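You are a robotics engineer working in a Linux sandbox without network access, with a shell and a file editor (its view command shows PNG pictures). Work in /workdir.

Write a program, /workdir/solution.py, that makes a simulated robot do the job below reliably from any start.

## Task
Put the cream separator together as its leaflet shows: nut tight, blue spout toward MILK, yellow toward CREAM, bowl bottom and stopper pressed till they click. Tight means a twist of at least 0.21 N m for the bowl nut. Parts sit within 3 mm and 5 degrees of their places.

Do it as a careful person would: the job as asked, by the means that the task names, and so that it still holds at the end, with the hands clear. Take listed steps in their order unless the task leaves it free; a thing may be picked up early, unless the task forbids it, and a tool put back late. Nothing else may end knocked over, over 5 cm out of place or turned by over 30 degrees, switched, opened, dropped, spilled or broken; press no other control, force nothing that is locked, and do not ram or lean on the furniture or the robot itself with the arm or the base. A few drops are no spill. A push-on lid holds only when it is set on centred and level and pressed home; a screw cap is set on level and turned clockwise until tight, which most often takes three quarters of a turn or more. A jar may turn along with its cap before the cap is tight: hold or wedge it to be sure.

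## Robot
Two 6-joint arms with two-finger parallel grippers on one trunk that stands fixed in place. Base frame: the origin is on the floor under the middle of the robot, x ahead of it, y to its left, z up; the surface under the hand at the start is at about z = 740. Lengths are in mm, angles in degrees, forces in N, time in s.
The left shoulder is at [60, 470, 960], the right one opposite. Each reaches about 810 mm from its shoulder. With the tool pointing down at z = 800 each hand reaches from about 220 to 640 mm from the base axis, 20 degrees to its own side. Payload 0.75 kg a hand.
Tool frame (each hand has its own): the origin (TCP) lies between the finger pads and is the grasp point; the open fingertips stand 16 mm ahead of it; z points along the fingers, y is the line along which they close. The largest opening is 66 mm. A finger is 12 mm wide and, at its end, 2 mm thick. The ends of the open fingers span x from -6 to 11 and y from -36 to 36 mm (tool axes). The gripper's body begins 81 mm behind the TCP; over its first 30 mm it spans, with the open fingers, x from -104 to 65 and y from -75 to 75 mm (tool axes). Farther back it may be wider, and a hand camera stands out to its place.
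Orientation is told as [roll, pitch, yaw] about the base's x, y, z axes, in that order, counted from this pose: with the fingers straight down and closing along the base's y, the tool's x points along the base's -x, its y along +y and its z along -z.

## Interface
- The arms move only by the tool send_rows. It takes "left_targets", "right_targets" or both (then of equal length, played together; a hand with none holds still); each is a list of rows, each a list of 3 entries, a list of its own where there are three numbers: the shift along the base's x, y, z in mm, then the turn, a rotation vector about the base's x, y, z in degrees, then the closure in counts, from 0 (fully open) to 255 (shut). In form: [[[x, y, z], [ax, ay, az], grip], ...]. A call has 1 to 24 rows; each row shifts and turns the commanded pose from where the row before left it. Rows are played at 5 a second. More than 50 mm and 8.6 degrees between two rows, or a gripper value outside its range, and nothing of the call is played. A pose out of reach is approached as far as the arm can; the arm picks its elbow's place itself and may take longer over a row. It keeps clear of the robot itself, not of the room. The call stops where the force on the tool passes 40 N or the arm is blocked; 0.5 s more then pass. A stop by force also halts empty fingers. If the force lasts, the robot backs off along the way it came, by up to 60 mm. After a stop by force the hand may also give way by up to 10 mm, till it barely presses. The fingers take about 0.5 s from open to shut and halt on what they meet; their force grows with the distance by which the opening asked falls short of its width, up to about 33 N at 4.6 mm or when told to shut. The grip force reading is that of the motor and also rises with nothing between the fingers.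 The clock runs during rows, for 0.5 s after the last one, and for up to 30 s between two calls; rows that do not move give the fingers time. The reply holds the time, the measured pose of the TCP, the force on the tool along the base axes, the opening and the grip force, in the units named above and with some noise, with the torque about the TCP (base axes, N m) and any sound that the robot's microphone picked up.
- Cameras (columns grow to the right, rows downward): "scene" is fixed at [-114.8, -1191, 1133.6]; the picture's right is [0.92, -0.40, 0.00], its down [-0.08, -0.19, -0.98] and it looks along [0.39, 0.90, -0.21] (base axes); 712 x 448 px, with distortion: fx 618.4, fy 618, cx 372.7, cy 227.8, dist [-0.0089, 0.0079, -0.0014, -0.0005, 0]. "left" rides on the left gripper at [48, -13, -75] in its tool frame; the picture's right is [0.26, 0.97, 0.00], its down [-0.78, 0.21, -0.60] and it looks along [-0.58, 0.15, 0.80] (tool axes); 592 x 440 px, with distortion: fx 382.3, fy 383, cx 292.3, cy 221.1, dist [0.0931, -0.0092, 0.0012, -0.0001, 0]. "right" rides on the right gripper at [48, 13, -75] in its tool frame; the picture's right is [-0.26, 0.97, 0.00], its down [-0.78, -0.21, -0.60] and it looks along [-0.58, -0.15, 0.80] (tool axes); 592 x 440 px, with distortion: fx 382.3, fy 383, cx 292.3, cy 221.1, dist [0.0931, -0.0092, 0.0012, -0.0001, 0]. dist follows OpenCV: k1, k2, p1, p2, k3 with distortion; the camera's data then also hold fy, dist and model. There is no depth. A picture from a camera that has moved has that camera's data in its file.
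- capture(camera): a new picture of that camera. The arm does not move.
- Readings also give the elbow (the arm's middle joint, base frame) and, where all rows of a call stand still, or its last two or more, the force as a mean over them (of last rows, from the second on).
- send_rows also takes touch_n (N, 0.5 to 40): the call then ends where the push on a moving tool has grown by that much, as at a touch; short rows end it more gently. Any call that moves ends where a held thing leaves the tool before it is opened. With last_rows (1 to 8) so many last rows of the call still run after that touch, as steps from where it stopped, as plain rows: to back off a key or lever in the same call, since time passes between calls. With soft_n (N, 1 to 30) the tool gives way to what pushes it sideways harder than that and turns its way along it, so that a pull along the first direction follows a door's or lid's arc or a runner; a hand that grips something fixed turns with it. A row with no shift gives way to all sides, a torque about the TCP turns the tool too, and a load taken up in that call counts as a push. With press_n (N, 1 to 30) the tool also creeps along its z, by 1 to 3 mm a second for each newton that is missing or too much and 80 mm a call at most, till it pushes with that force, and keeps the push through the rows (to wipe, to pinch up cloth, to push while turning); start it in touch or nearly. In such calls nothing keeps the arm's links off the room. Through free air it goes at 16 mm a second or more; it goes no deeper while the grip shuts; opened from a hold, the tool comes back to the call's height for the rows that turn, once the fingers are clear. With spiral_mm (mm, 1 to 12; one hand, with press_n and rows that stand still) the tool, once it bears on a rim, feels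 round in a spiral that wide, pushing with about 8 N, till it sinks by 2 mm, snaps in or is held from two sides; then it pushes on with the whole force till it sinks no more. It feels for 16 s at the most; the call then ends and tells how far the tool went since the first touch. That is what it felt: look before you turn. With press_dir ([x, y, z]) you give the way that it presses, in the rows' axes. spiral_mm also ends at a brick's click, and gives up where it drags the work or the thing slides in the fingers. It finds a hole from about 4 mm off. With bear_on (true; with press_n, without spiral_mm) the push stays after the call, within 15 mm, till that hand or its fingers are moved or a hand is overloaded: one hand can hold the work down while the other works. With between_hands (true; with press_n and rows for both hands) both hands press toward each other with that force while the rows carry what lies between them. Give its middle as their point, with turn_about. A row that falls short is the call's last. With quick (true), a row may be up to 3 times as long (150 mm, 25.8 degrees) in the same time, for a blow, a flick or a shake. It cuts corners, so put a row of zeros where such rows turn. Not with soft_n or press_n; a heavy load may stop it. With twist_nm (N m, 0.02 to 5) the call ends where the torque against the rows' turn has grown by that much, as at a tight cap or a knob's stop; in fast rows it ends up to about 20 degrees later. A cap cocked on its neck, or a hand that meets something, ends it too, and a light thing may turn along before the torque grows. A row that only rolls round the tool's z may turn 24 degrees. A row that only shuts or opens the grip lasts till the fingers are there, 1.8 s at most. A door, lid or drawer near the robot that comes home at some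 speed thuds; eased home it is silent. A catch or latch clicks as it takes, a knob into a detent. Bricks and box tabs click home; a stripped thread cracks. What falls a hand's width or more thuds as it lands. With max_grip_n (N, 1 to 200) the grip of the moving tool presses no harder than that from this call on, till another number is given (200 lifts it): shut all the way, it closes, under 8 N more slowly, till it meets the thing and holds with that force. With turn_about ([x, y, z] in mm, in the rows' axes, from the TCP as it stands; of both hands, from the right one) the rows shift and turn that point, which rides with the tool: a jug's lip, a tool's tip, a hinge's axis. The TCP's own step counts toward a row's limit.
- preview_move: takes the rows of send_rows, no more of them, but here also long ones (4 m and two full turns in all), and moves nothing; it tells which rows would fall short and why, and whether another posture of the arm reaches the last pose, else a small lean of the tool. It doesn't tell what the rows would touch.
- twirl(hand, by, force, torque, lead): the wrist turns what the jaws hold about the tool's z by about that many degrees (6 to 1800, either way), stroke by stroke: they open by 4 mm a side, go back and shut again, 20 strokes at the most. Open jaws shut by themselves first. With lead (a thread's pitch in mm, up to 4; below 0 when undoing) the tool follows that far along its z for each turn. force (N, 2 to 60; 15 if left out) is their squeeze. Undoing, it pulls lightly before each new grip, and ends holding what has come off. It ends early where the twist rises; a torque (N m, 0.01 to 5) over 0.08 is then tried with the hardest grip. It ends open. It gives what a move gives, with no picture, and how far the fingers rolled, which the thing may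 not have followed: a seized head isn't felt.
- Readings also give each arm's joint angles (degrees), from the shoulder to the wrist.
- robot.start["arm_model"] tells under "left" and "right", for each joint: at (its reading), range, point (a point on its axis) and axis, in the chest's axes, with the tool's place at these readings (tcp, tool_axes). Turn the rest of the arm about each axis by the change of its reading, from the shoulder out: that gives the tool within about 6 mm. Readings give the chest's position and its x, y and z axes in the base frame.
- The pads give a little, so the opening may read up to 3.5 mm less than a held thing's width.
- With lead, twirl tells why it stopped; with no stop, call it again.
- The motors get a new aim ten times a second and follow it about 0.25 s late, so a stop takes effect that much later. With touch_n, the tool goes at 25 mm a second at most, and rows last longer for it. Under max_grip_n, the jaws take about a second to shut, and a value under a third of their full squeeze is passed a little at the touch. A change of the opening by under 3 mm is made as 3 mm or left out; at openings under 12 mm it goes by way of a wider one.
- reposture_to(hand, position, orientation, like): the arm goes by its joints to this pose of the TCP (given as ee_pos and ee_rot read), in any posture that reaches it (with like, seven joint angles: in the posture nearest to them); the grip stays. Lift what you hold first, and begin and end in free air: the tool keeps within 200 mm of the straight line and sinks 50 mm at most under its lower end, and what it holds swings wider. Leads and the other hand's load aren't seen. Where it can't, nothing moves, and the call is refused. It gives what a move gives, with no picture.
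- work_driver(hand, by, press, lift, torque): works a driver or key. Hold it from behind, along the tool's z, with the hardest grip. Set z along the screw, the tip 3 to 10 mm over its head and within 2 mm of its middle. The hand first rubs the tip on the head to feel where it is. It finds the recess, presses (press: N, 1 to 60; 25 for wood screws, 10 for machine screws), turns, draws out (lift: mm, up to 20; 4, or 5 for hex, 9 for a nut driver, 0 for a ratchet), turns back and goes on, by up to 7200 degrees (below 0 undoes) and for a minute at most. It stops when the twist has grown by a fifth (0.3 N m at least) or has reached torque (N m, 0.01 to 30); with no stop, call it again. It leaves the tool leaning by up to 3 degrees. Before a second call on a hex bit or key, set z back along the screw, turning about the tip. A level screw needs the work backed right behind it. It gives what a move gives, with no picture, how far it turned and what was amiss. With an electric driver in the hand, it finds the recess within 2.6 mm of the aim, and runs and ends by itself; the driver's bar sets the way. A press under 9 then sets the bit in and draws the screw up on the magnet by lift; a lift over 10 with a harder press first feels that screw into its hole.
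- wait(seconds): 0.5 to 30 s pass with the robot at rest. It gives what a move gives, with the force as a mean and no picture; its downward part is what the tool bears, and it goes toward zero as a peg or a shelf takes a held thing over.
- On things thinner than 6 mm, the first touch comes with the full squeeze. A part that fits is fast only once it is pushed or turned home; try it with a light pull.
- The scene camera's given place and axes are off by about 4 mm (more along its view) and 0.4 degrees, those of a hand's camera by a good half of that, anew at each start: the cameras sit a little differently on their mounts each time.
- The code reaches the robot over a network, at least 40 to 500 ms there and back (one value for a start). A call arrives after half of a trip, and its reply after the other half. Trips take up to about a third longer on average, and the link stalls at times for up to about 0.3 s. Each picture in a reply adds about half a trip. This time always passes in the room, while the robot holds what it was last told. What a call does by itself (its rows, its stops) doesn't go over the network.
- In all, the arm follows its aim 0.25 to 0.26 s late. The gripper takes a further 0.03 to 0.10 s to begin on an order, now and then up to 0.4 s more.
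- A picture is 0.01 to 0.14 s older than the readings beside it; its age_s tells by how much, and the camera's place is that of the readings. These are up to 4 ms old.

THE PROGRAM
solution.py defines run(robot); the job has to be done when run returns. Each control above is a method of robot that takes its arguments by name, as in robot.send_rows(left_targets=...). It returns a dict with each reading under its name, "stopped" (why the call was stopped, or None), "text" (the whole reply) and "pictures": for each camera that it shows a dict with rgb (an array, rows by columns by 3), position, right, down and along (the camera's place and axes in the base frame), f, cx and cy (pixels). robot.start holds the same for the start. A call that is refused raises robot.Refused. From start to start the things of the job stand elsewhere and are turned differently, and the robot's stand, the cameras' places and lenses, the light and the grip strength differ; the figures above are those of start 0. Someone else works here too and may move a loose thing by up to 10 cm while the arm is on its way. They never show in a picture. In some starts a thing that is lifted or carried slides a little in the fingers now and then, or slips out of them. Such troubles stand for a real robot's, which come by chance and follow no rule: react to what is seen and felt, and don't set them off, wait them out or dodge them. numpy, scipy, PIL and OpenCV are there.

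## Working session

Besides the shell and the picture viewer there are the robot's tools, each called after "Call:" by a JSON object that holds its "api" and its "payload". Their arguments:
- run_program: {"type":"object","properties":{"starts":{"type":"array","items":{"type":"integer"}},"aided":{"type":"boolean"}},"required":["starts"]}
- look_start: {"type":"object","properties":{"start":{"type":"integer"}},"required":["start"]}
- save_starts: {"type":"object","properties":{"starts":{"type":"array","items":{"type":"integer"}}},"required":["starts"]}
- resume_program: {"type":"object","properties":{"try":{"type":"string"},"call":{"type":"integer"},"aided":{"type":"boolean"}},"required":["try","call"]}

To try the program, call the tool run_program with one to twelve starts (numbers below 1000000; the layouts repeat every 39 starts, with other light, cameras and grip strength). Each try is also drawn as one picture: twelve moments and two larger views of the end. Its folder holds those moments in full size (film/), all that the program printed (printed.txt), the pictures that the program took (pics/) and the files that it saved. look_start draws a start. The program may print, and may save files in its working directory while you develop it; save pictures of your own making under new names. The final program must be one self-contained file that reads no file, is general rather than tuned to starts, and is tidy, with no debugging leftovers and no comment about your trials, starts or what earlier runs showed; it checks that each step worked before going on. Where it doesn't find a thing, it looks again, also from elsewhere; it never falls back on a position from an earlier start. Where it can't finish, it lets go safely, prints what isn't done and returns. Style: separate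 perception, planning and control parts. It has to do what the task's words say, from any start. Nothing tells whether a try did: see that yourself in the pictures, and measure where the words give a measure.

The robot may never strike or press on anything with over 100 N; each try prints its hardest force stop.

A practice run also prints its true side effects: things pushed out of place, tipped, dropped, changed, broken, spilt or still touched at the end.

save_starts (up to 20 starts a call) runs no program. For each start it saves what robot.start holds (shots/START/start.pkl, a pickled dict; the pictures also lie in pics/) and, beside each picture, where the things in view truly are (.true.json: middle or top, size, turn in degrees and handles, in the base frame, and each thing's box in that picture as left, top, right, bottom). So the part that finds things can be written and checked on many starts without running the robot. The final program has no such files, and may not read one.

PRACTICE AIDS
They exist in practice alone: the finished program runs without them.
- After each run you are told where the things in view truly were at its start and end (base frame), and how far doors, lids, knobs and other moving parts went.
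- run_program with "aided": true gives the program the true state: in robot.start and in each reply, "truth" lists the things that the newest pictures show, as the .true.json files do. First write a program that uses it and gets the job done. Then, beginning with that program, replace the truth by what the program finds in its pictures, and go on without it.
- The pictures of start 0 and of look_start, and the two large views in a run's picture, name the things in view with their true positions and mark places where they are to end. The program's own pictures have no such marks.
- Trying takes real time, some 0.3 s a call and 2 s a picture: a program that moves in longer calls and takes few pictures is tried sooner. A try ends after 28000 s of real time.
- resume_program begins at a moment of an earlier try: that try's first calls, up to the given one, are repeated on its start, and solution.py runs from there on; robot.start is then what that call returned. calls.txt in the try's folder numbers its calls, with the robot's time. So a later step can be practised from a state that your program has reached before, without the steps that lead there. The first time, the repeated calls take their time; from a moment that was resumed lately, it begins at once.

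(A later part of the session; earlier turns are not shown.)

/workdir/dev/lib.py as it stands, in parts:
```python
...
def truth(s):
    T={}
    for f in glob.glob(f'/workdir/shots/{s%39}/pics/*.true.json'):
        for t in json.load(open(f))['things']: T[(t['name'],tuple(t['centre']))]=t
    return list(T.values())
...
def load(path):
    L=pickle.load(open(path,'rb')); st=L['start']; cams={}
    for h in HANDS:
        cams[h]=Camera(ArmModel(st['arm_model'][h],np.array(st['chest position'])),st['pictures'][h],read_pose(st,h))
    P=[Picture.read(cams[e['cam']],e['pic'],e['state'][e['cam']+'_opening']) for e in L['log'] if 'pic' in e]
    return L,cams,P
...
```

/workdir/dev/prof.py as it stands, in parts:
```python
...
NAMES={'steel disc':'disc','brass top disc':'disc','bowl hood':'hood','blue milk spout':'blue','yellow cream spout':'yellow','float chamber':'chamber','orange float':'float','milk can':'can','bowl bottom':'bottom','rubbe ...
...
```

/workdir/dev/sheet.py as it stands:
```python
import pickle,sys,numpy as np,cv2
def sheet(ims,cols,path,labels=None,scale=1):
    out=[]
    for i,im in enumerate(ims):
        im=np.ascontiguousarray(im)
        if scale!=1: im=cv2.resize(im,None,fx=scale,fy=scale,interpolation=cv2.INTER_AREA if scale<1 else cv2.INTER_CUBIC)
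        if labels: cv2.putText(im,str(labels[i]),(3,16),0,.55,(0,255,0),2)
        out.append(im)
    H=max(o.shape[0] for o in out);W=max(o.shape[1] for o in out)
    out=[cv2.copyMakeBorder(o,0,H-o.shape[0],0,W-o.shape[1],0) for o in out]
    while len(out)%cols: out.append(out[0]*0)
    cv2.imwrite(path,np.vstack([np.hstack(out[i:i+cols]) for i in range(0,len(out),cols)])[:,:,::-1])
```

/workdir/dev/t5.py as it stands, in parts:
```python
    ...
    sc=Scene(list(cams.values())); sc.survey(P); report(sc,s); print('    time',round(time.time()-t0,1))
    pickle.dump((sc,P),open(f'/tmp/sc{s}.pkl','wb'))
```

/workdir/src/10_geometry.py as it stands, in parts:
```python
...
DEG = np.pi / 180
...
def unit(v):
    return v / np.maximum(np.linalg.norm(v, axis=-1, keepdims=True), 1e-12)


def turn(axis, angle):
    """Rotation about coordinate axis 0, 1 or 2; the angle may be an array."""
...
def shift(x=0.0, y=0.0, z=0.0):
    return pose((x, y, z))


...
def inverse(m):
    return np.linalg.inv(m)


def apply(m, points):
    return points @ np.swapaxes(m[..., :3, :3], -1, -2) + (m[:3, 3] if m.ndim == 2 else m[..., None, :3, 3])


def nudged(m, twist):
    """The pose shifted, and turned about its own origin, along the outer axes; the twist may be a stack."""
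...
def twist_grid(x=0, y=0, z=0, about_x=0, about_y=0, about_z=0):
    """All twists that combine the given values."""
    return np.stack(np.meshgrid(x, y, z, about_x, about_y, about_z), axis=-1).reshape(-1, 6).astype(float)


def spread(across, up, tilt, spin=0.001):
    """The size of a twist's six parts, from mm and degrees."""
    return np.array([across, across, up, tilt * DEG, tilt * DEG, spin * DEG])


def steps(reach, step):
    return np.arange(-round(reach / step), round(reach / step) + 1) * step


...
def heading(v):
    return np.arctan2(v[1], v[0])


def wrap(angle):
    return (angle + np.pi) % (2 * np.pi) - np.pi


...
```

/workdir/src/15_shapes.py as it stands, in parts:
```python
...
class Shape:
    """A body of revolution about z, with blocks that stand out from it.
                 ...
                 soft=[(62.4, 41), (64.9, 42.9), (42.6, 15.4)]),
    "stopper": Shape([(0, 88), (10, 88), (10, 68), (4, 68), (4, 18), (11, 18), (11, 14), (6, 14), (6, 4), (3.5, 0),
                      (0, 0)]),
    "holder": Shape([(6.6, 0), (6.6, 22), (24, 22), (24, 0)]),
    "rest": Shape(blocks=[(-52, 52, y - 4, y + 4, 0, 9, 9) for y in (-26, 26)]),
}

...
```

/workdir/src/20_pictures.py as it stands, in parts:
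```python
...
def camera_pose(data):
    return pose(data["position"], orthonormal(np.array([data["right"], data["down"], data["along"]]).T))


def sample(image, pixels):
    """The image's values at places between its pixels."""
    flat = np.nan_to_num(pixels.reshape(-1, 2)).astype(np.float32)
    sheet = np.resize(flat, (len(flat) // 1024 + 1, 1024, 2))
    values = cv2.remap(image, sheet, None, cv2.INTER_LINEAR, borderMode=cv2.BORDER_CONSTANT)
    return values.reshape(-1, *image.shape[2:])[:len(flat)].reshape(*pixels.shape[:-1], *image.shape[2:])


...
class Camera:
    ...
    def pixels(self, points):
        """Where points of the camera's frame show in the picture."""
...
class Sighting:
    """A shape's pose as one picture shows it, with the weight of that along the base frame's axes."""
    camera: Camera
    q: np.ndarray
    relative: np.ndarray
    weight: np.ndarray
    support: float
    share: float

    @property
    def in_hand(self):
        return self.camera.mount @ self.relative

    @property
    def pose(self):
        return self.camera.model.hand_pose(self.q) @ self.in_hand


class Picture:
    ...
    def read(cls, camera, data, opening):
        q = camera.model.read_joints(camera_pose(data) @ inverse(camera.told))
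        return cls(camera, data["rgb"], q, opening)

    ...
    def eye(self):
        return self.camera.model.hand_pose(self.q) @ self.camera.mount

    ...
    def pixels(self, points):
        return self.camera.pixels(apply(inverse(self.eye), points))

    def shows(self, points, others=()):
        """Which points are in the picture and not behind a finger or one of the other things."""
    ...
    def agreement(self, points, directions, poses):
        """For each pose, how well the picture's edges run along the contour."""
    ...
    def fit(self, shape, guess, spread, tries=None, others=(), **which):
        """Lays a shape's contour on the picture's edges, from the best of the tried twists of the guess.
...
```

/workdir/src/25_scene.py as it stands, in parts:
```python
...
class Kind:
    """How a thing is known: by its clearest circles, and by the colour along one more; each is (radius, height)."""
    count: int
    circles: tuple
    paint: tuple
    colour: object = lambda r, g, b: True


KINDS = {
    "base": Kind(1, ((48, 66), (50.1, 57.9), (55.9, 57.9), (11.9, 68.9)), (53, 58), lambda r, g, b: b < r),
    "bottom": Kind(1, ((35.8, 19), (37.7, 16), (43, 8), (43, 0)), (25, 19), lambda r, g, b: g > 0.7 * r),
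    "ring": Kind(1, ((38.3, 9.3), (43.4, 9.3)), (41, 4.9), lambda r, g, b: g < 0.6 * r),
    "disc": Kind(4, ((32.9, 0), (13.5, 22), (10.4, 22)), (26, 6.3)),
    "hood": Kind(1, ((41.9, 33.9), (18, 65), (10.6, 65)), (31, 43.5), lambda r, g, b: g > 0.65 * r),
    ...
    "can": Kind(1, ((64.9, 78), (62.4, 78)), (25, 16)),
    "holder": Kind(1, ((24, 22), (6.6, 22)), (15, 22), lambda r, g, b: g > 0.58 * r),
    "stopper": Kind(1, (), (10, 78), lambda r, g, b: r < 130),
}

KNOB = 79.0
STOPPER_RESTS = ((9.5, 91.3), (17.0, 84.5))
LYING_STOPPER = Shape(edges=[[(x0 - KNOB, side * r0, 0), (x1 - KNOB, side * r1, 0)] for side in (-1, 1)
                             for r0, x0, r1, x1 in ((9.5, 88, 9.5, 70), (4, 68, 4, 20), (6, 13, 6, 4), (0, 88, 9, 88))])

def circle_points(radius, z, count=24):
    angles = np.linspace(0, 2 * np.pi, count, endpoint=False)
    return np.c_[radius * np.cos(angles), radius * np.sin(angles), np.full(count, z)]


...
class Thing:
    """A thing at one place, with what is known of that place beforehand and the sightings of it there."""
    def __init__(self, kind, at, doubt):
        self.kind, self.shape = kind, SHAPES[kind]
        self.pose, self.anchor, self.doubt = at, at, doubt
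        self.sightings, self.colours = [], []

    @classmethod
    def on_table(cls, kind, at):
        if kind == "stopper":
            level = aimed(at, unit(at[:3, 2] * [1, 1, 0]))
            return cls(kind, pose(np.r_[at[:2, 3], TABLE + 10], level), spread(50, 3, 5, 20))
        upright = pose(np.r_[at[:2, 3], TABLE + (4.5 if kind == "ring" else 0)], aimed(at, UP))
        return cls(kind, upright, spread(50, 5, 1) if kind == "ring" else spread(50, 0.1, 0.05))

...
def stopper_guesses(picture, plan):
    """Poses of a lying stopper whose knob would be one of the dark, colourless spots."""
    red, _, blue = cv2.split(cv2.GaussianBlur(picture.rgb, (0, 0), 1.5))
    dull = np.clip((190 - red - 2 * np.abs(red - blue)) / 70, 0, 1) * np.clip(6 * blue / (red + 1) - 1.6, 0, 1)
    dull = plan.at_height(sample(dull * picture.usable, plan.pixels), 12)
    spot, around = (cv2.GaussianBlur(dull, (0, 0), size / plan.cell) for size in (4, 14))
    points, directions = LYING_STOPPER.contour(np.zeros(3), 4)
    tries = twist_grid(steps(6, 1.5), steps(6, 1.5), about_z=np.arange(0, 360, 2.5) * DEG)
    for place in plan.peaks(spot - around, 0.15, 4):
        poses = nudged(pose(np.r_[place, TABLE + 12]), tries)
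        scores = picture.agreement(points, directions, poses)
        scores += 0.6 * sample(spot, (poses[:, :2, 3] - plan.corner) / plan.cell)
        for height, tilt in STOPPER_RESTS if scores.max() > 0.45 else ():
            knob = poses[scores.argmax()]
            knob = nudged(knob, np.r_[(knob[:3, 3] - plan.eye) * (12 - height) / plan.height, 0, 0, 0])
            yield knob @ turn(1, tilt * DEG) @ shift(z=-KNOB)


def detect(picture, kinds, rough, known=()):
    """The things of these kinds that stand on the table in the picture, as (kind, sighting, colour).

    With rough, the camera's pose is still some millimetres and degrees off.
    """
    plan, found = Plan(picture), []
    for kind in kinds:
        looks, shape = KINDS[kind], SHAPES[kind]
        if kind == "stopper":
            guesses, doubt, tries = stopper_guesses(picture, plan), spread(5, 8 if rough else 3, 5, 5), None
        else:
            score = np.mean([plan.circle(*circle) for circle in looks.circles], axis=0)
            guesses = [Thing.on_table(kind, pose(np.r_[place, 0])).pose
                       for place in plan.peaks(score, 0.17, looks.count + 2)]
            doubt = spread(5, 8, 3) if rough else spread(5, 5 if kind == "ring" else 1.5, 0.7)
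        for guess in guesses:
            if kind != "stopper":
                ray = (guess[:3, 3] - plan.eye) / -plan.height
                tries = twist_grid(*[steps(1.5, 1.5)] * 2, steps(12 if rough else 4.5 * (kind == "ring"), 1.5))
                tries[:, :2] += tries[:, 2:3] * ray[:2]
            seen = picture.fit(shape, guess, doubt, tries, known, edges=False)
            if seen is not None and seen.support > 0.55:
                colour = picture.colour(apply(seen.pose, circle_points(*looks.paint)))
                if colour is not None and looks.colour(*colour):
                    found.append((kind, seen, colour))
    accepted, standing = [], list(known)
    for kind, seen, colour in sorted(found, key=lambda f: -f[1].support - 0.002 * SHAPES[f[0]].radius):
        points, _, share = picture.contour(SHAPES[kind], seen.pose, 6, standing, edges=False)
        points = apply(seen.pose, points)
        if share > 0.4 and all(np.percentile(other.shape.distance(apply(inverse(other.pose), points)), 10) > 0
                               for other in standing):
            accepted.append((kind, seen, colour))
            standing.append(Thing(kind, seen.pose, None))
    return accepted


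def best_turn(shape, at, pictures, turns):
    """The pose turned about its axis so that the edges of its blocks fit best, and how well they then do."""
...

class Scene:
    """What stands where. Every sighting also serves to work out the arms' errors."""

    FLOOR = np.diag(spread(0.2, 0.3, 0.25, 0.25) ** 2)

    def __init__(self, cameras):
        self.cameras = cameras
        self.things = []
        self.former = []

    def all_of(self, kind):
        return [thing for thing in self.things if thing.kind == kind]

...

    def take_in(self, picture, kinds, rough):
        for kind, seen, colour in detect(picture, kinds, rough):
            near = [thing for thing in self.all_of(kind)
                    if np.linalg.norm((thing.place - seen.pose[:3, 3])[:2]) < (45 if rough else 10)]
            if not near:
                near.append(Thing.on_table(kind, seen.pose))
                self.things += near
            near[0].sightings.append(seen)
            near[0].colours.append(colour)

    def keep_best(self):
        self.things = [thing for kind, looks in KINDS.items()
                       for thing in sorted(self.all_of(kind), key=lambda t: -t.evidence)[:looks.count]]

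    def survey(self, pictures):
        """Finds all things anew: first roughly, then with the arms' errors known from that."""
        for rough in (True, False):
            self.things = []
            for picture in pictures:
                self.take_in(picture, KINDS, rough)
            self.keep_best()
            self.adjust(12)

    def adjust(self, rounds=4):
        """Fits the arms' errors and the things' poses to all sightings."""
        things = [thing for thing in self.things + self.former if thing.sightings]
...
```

View /workdir/pics/a.png

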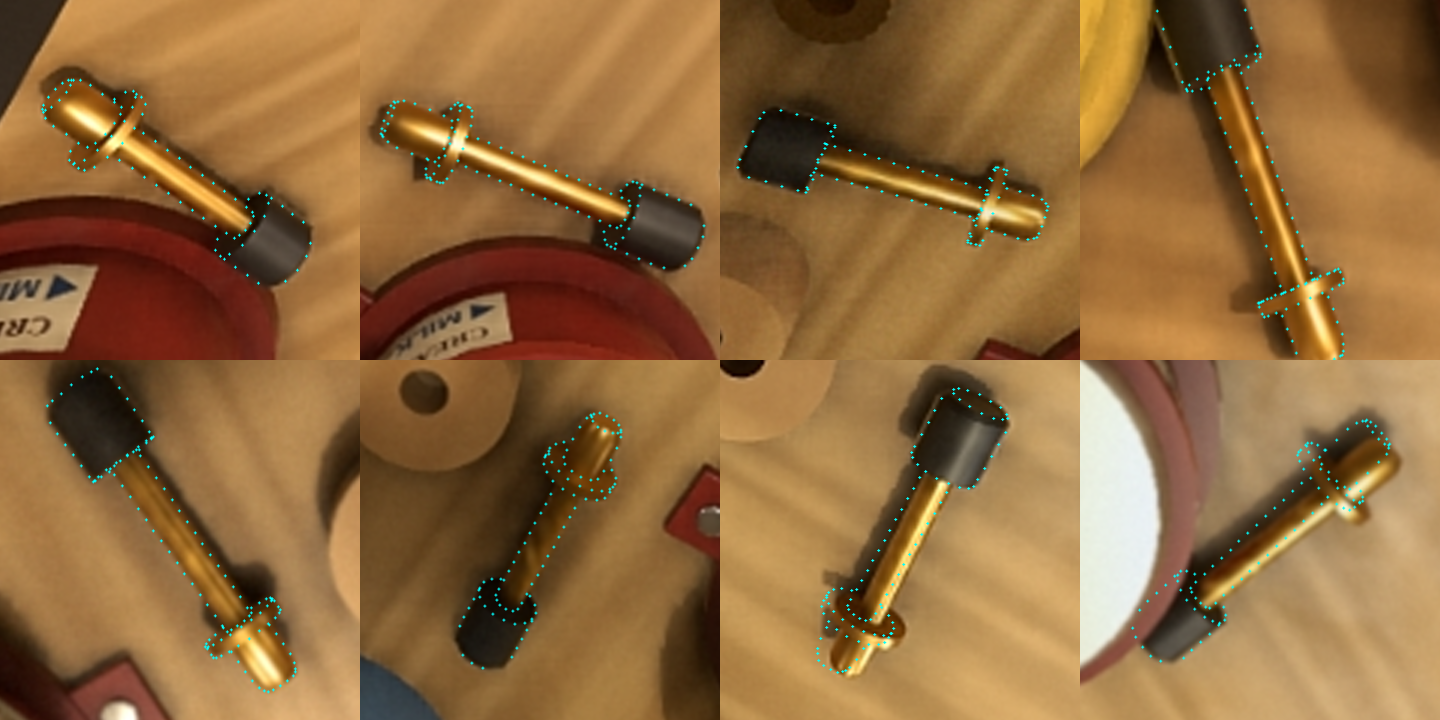

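```bash
cd /workdir; python - <<'E'
p='/workdir/src/15_shapes.py'; s=open(p).read()
a=s.index('    "stopper": Shape('); b=s.index('    "holder"')
s=s[:a]+'''    "stopper": Shape([(0, 88), (7.8, 88), (9.2, 86.5), (9.2, 68), (4, 68), (4, 19), (10.7, 19), (10.7, 15.7),
                      (6, 15.7), (6, 3), (4.5, 0), (0, 0)], soft=[(9.2, 86.5), (6, 3)]),
'''+s[b:]
s=s.replace('''    "rest": Shape(blocks=[(-52, 52, y - 4, y + 4, 0, 9, 9) for y in (-26, 26)]),
''','''    "rest": Shape([(0, 8), (60, 8), (60, 0), (0, 0)]),
''')
open(p,'w').write(s)
p='/workdir/src/25_scene.py'; s=open(p).read()
s=s.replace('''            yield knob @ turn(1, tilt * DEG) @ shift(z=-KNOB)''','''            yield from knob @ turn(2, steps(6, 3) * DEG) @ turn(1, tilt * DEG) @ shift(z=-KNOB)''')
s=s.replace("KNOB = 79.0","KNOB = 78.0").replace("(9.5, 88, 9.5, 70), (4, 68, 4, 20), (6, 13, 6, 4), (0, 88, 9, 88)","(9.2, 87, 9.2, 68), (4, 66, 4, 21), (6, 14, 6, 4), (0, 88, 8, 88)")
s=s.replace('''    colour: object = lambda r, g, b: True
''','''    colour: object = lambda r, g, b: True
    support: float = 0.55
''').replace("(10, 78), lambda r, g, b: r < 130)","(9.3, 78), lambda r, g, b: r < 130, support=0.46)").replace("seen.support > 0.55","seen.support > looks.support")
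s=s.replace("spread(5, 8 if rough else 3, 5, 5), None","spread(5, 8, 3, 5) if rough else spread(5, 1.5, 1.5, 5), None")
open(p,'w').write(s)
E
grep -h -o '{"name": "separator leaflet[^}]*}' shots/*/pics/*.true.json start0/pics/*.json | sort -u | head; cat > dev/t8.py <<'E'
from lib import *
ims=[]
for s in (39,40,44,47,52,55,59,63):
    sc,P=pickle.load(open(f'/tmp/sc{s}.pkl','rb')); b=sc.all_of('base')[0]
    a,z=np.meshgrid(np.arange(60,300,.6)*DEG,np.arange(55,5,-.5)); X=np.stack([50.2*np.cos(a),50.2*np.sin(a),z],-1).reshape(-1,3)+b.place
    best=[]
    for p in P:
        ok=p.shows(X,[b]); best.append((ok.sum(),(sample(p.rgb,p.pixels(X))*ok[:,None]).reshape(*a.shape,3).astype(np.uint8)))
    best.sort(key=lambda t:-t[0]); ims+=[x[1] for x in best[:3]]
sheet(ims,3,'pics/a.png')
# leaflet: plan mosaics
ims=[]
for s in (39,44,59):
    sc,P=pickle.load(open(f'/tmp/sc{s}.pkl','rb')); b=sc.all_of('base')[0]
    y,x=np.meshgrid(np.arange(300,-300,-1.),np.arange(420,120,-1.)); X=np.stack([x,y,0*x],-1).reshape(-1,3)+b.place
    A=0;W=1e-6
    for p in P:
        ok=p.shows(X)[:,None]; A=A+sample(p.rgb,p.pixels(X))*ok; W=W+ok
    im=(A/W).reshape(*x.shape,3).astype(np.uint8).copy()
    for k in(220,120): im[k,::4]=(0,0,255)
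    for k in(90,510): im[::4,k]=(0,0,255)
    ims.append(im)
sheet(ims,2,'pics/b.png')
E
export OMP_NUM_THREADS=1; python dev/t8.py
```

```text
{"name": "separator leaflet", "centre": [710.0, -15.0, 873.0], "size": [420.0, 193.0, 265.0], "yaw": -93.0, "tilt": 0, "foot_top_z": [740.0, 1005.0], "box": [-8, 204, 238, 454]}
{"name": "separator leaflet", "centre": [710.0, -15.0, 873.0], "size": [420.0, 193.0, 265.0], "yaw": -93.0, "tilt": 0, "foot_top_z": [740.0, 1005.0], "box": [232, 234, 602, 454]}
{"name": "separator leaflet", "centre": [710.0, -15.0, 873.0], "size": [420.0, 193.0, 265.0], "yaw": -93.0, "tilt": 0, "foot_top_z": [740.0, 1005.0], "box": [427, 144, 591, 294]}
```

View /workdir/pics/a.png

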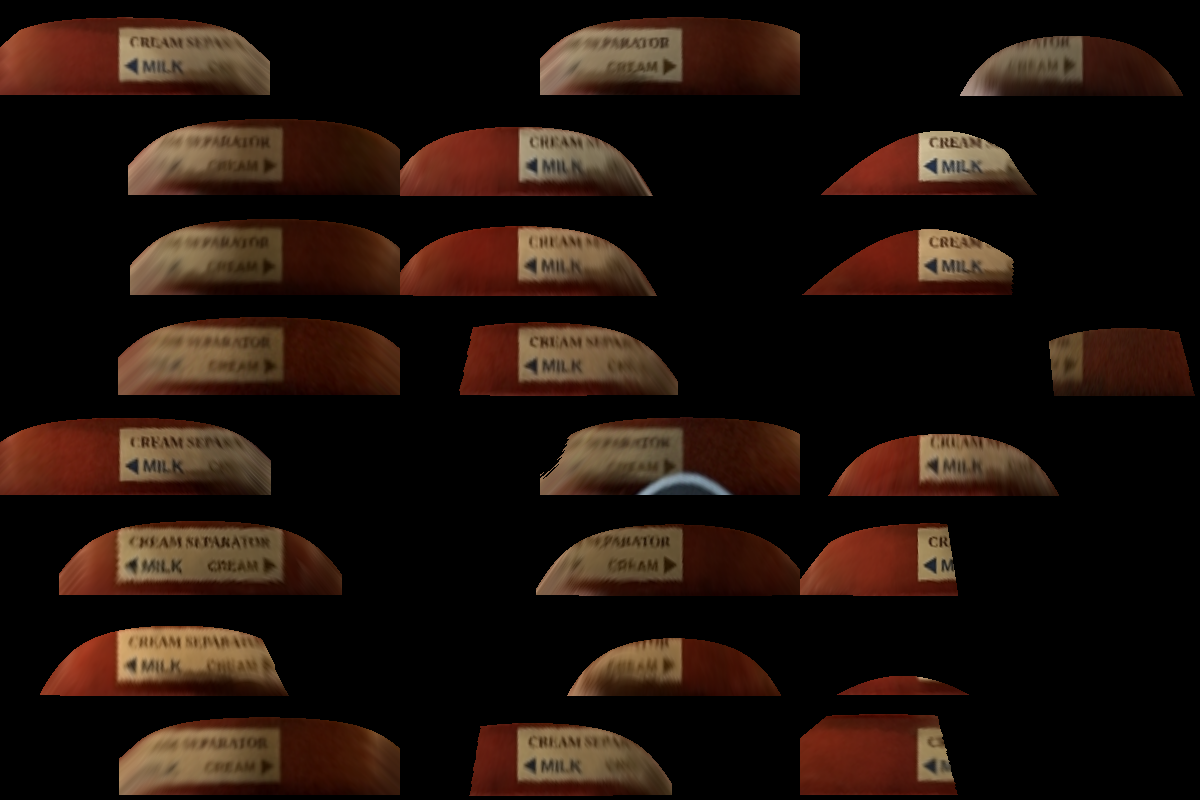

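View /workdir/pics/b.png

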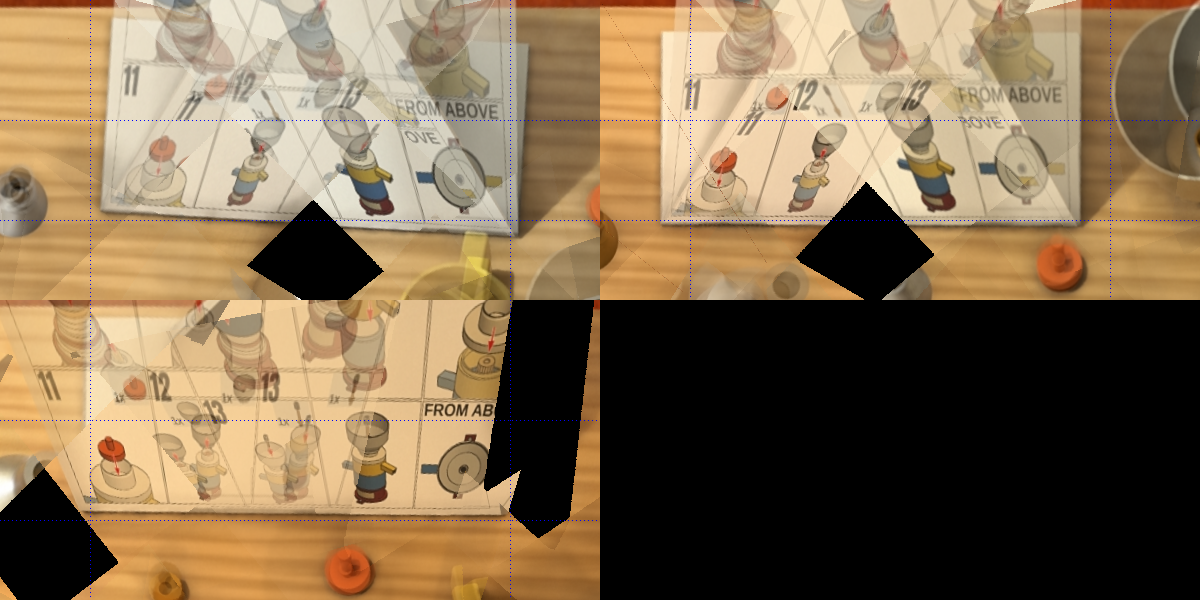

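```bash
cd /workdir
python - <<'E'
p='/workdir/src/15_shapes.py'; s=open(p).read()
s=s.replace('''    "rest": Shape(''','''    "leaflet": Shape(blocks=[(15 * k, 195, -215, 215, 0, 30 * k + 25, 30 * k + 25) for k in range(9)]),
    "rest": Shape(''')
open(p,'w').write(s)
p='/workdir/src/25_scene.py'; s=open(p).read()
a=s.index('class Scene:')
s=s[:a]+'''def milk_heading(base, pictures):
    """The way that the label's blue arrow points: square to the line of the base's two tabs. None if not seen."""
    at, _ = best_turn(base.shape, base.pose, pictures, np.arange(0, 180, 0.5) * DEG)
    blueness = {}
    for angle in np.array([41, 139, -41, -139]) * DEG:
        arrow = np.array([[50.3 * np.cos(a), 50.3 * np.sin(a), z]
                          for a in angle + steps(1, 1) * DEG for z in (21, 22, 23)])
        for picture in pictures:
            points = apply(at, arrow)
            facing = unit(picture.eye[:3, 3] - points[4]) @ (at[:3, :3] @ [np.cos(angle), np.sin(angle), 0])
            if facing > 0.2 and picture.shows(points, [base]).all():
                red, _, blue = picture.colour(points)
                blueness[angle] = max(blueness.get(angle, 0), blue / red * (red < 130))
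    angle = max(blueness, key=blueness.get, default=None)
    return None if blueness.get(angle, 0) < 0.62 else heading(at[:3, 1] * np.sign(angle))


def find_leaflet(base, pictures):
    """The leaflet that stands behind the base, by its foot and its slanting sides."""
    at = pose(base.place + [200, 0, 0])
    for edges, tries in (([[(0, -170, 1), (0, 170, 1)]], twist_grid(steps(70, 2), about_z=steps(12, 0.5) * DEG)),
                         ([[(0, y, 1), (80, y, 158)] for y in (-210, 210)], twist_grid(y=steps(90, 2)))):
        poses = nudged(at, tries)
        contour = Shape(edges=edges).contour(np.zeros(3), 8)
        at = poses[sum(np.maximum(picture.agreement(*contour, poses), 0) ** 2 for picture in pictures).argmax()]
    return Thing("leaflet", at, None)


'''+s[a:]
s=s.replace('''        self.former = []
''','''        self.former = []
        self.fixtures = []
''')
s=s.replace('''    def take_in(self, picture, kinds, rough):
        for kind, seen, colour in detect(picture, kinds, rough):
            near = [thing for thing in self.all_of(kind)
                    if np.linalg.norm((thing.place - seen.pose[:3, 3])[:2]) < (45 if rough else 10)]
            if not near:
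                near.append(Thing.on_table(kind, seen.pose))
                self.things += near
            near[0].sightings.append(seen)
            near[0].colours.append(colour)
''','''    def missing(self):
        return [kind for kind, looks in KINDS.items() if len(self.all_of(kind)) < looks.count]

    def take_in(self, picture, kinds, rough=False):
        """Adds the things of these kinds that the picture shows."""
        for kind, seen in detect(picture, kinds, rough, [thing for thing in self.things if thing.kind not in kinds]):
            near = [thing for thing in self.all_of(kind)
                    if np.linalg.norm((thing.place - seen.pose[:3, 3])[:2]) < (45 if rough else 10)]
            if not near:
                near.append(Thing.on_table(kind, seen.pose))
                self.things += near
            near[0].sightings.append(seen)

    def sight(self, picture, thing, held=(), reach=3.0):
        """Fits a thing near where it is thought to be."""
        others = [other for other in [*self.things, *held] if other is not thing
                  and np.linalg.norm(other.place - thing.place) < 350]
        tries = twist_grid(*[steps(reach, reach / 4)] * 2)
        return picture.fit(thing.shape, thing.pose, spread(3, 2, 1, 3), tries, others, edges=False)

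    def check(self, picture, held=()):
        """Adds the picture's sightings of the known things; returns those that should show in it but don't."""
        gone = []
        for thing in self.things:
            middle = apply(inverse(picture.eye) @ thing.pose, np.array([0, 0, thing.shape.height / 2]))
            if 40 < middle[2] < 450 and np.hypot(*middle[:2]) < middle[2] + thing.shape.radius:
                seen = self.sight(picture, thing, held)
                if seen is not None and seen.share > 0.15 and seen.support > KINDS[thing.kind].support - 0.05:
                    thing.sightings.append(seen)
                elif seen is not None and seen.share > 0.6 and seen.support < 0.35:
                    gone.append(thing)
        return gone
''')
s=s.replace('''        self.sightings, self.colours = [], []
''','''        self.sightings = []
        self.placed = False
''')
s=s.replace('''                colour = picture.colour(apply(seen.pose, circle_points(*looks.paint)))
                if colour is not None and looks.colour(*colour):
                    found.append((kind, seen, colour))
''','''                seen.colour = picture.colour(apply(seen.pose, circle_points(*looks.paint)))
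                if seen.colour is not None and looks.colour(*seen.colour):
                    found.append((kind, seen))
''').replace("for kind, seen, colour in sorted(found","for kind, seen in sorted(found").replace("accepted.append((kind, seen, colour))","accepted.append((kind, seen))").replace("as (kind, sighting, colour)","as (kind, sighting)")
s=s.replace('''            self.keep_best()
            self.adjust(12)
''','''            self.keep_best()
            self.adjust(12)
        for thing in self.all_of("blue") + self.all_of("yellow"):
            thing.pose, _ = best_turn(thing.shape, thing.pose, pictures, ALL_ROUND)
''').replace("KNOB = 78.0\n","ALL_ROUND = np.arange(0, 360, 0.75) * DEG\nKNOB = 78.0\n")
open(p,'w').write(s)
p='/workdir/src/20_pictures.py'; s=open(p).read()
s=s.replace('''    share: float
''','''    share: float
    colour: np.ndarray = None
''')
open(p,'w').write(s)
p='/workdir/dev/t5.py'; s=open(p).read()
s=s.replace("    pickle.dump((sc,P)","""    b=sc.all_of('base')[0]; m=milk_heading(b,P); lf=find_leaflet(b,P)
    print('    milk',m and round(m/DEG,1),'leaflet',lf.place-b.place,round(heading(lf.pose[:3,0])/DEG,1),'nozzles',[round(wrap(heading(sc.all_of(NAMES[t['name']])[0].pose[:3,0])-t['yaw']*DEG-np.pi*('blue' in t['name']))/DEG,1) for t in truth(s) if 'spout' in t['name']])
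    pickle.dump((sc,P)""")
open(p,'w').write(s)
E
export OMP_NUM_THREADS=1; python dev/t5.py 39 40 44 47 > /tmp/a.txt & python dev/t5.py 52 55 59 63; wait; cat /tmp/a.txt
```

```text
52 gauge [-2.17  1.  ] 0.54 rms 0.35 max 0.8 can ['MISSING float [517.  60. 740.]', 'MISSING stopper [593. -51. 750.]'] base [array([418.,   5.])] ring [np.float64(749.3)] stop []
    base2:0.68 bottom3:0.80 ring2:0.84 disc4:0.84 disc3:0.90 disc2:0.80 disc2:0.76 hood3:0.71 nut1:0.72 blue3:0.71 yellow3:0.72 chamber2:0.73 can3:0.76 holder2:0.74
    time 26.9
    milk 91.0 leaflet [210.   2.   0.] 0.5 nozzles [np.float64(0.5), np.float64(0.7)]
55 gauge [-1.08  1.2 ] -0.05 rms 0.32 max 0.8 stopper ['MISSING hood [582. -63. 740.]'] base [array([ 469., -249.])] ring [np.float64(749.0)] stop [(np.float64(90.4), 91)]
    base3:0.77 bottom2:0.76 ring3:0.86 disc4:0.89 disc3:0.85 disc2:0.87 disc1:0.73 nut3:0.73 blue2:0.77 yellow2:0.78 chamber1:0.84 float2:0.69 can1:0.78 holder1:0.78 stopper2:0.65
    time 26.6
    milk 90.5 leaflet [202.  10.   0.] 1.5 nozzles [np.float64(-0.0), np.float64(-0.8)]
59 gauge [-3.38 -0.28] -0.37 rms 0.34 max 0.9 hood [] base [array([ 414., -303.])] ring [np.float64(749.0)] stop [(np.float64(90.6), 91)]
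    base2:0.67 bottom2:0.71 ring2:0.80 disc4:0.87 disc3:0.85 disc3:0.77 disc1:0.73 hood1:0.62 nut2:0.81 blue2:0.73 yellow2:0.74 chamber1:0.76 float3:0.73 can1:0.70 holder2:0.78 stopper3:0.65
    time 24.7
    milk None leaflet [206. -80.   0.] -0.5 nozzles [np.float64(0.3), np.float64(0.7)]
63 gauge [-2.45 -0.51] -0.71 rms 0.41 max 0.8 stopper ['MISSING disc [589.  -9. 740.]'] base [array([467., -56.])] ring [np.float64(749.2)] stop [(np.float64(90.7), 91)]
    base2:0.60 bottom3:0.77 ring2:0.80 disc4:0.74 disc2:0.71 disc1:0.78 hood3:0.77 nut3:0.79 blue1:0.73 yellow4:0.76 chamber2:0.76 float1:0.62 can1:0.74 holder2:0.79 stopper1:0.56
    time 23.7
    milk 89.5 leaflet [210.  -2.   0.] -1.0 nozzles [np.float64(-0.7), np.float64(-0.8)]
39 gauge [4.07 0.46] 0.05 rms 0.42 max 0.9 disc ['MISSING disc [456. 379. 740.]', 'MISSING hood [540.   8. 740.]'] base [array([424.,   1.])] ring [np.float64(749.0)] stop [(np.float64(90.9), 91)]
    base2:0.64 bottom4:0.71 ring2:0.82 disc4:0.84 disc3:0.83 disc2:0.84 nut2:0.81 blue2:0.80 yellow5:0.82 chamber2:0.82 float1:0.64 can3:0.88 holder2:0.76 stopper1:0.48
    time 27.9
    milk 90.0 leaflet [196.  -8.   0.] -3.5 nozzles [np.float64(0.5), np.float64(-0.5)]
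40 gauge [5.64 0.73] 0.04 rms 0.26 max 0.5 can ['MISSING stopper [564. -46. 751.]'] base [array([426., -49.])] ring [np.float64(749.1)] stop []
    base3:0.68 bottom3:0.79 ring2:0.84 disc5:0.81 disc4:0.79 disc3:0.88 disc1:0.83 hood2:0.72 nut4:0.86 blue1:0.76 yellow5:0.79 chamber2:0.84 float3:0.65 can1:0.82 holder2:0.76
    time 26.8
    milk 90.5 leaflet [210.   0.   0.] 0.0 nozzles [np.float64(-0.0), np.float64(0.3)]
44 gauge [4.55 0.14] -0.28 rms 0.3 max 0.6 blue ['MISSING disc [548. -48. 740.]'] base [array([424., -52.])] ring [np.float64(748.9)] stop [(np.float64(90.4), 91)]
    base3:0.69 bottom1:0.77 ring2:0.83 disc4:0.92 disc3:0.80 disc1:0.84 hood2:0.71 nut3:0.74 blue1:0.73 yellow5:0.82 chamber3:0.70 float2:0.65 can1:0.76 holder2:0.73 stopper2:0.60
    time 24.4
    milk 90.0 leaflet [194.  30.   0.] 0.0 nozzles [np.float64(-0.8), np.float64(-1.0)]
47 gauge [5.73 0.67] 0.07 rms 0.23 max 0.5 can ['MISSING stopper [613.  16. 750.]'] base [array([476., -49.])] ring [np.float64(748.9)] stop []
    base1:0.60 bottom3:0.75 ring2:0.81 disc5:0.77 disc4:0.88 disc1:0.83 disc1:0.71 hood1:0.72 nut1:0.82 blue2:0.71 yellow3:0.74 chamber2:0.76 float2:0.62 can1:0.70 holder3:0.74
    time 24.4
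    milk 90.0 leaflet [210.   0.   0.] 0.0 nozzles [np.float64(0.3), np.float64(-0.8)]
```

```bash
cd /workdir; cat > dev/t9.py <<'E'
from lib import *
d=json.load(open('start0/pics/000_scene.json')); C=camera_pose(d)
def ray(u,v): return C[:3,:3]@[(u-d['cx'])/d['f'],(v-d['cy'])/d['fy'],1]
def onz(u,v,z): r=ray(u,v); return C[:3,3]+r*(z-C[2,3])/r[2]
for z in (780,800,815,830):
    print(z,'plate',onz(256,338,z),onz(186,207,z),'corner',onz(407,373,z),'near edge',onz(0,432,z),onz(200,403,z),'far',onz(0,212,z),onz(245,212,z),'plate front',onz(364,340,z))
ims=[]
for s in (3,13,20,27):
    ims.append(cv2.imread(f'shots/{s}/pics/000_scene.png')[:,:,::-1])
sheet(ims,2,'pics/a.png')
E
python dev/t9.py
```

```text
780 plate [  68.11 -331.44  780.  ] [109.77 836.83 780.  ] corner [ 221.07 -525.79  780.  ] near edge [-242.7  -481.48  780.  ] [ -36.95 -501.12  780.  ] far [-424.86  974.09  780.  ] [265.12 676.04 780.  ] plate front [ 212.17 -401.99  780.  ]
800 plate [  57.76 -380.06  800.  ] [ 97.07 722.13 800.  ] corner [ 202.07 -563.41  800.  ] near edge [-235.47 -521.61  800.  ] [ -41.35 -540.14  800.  ] far [-407.32  851.63  800.  ] [243.63 570.43 800.  ] plate front [ 193.68 -446.62  800.  ]
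815 plate [  50.   -416.52  815.  ] [ 87.54 636.11 815.  ] corner [ 187.82 -591.63  815.  ] near edge [-230.04 -551.71  815.  ] [ -44.65 -569.4   815.  ] far [-394.17  759.79  815.  ] [227.51 491.23 815.  ] plate front [ 179.81 -480.09  815.  ]
830 plate [  42.25 -452.98  830.  ] [ 78.02 550.09 830.  ] corner [ 173.58 -619.85  830.  ] near edge [-224.62 -581.81  830.  ] [ -47.95 -598.67  830.  ] far [-381.02  667.94  830.  ] [211.4  412.03 830.  ] plate front [ 165.94 -513.56  830.  ]
```

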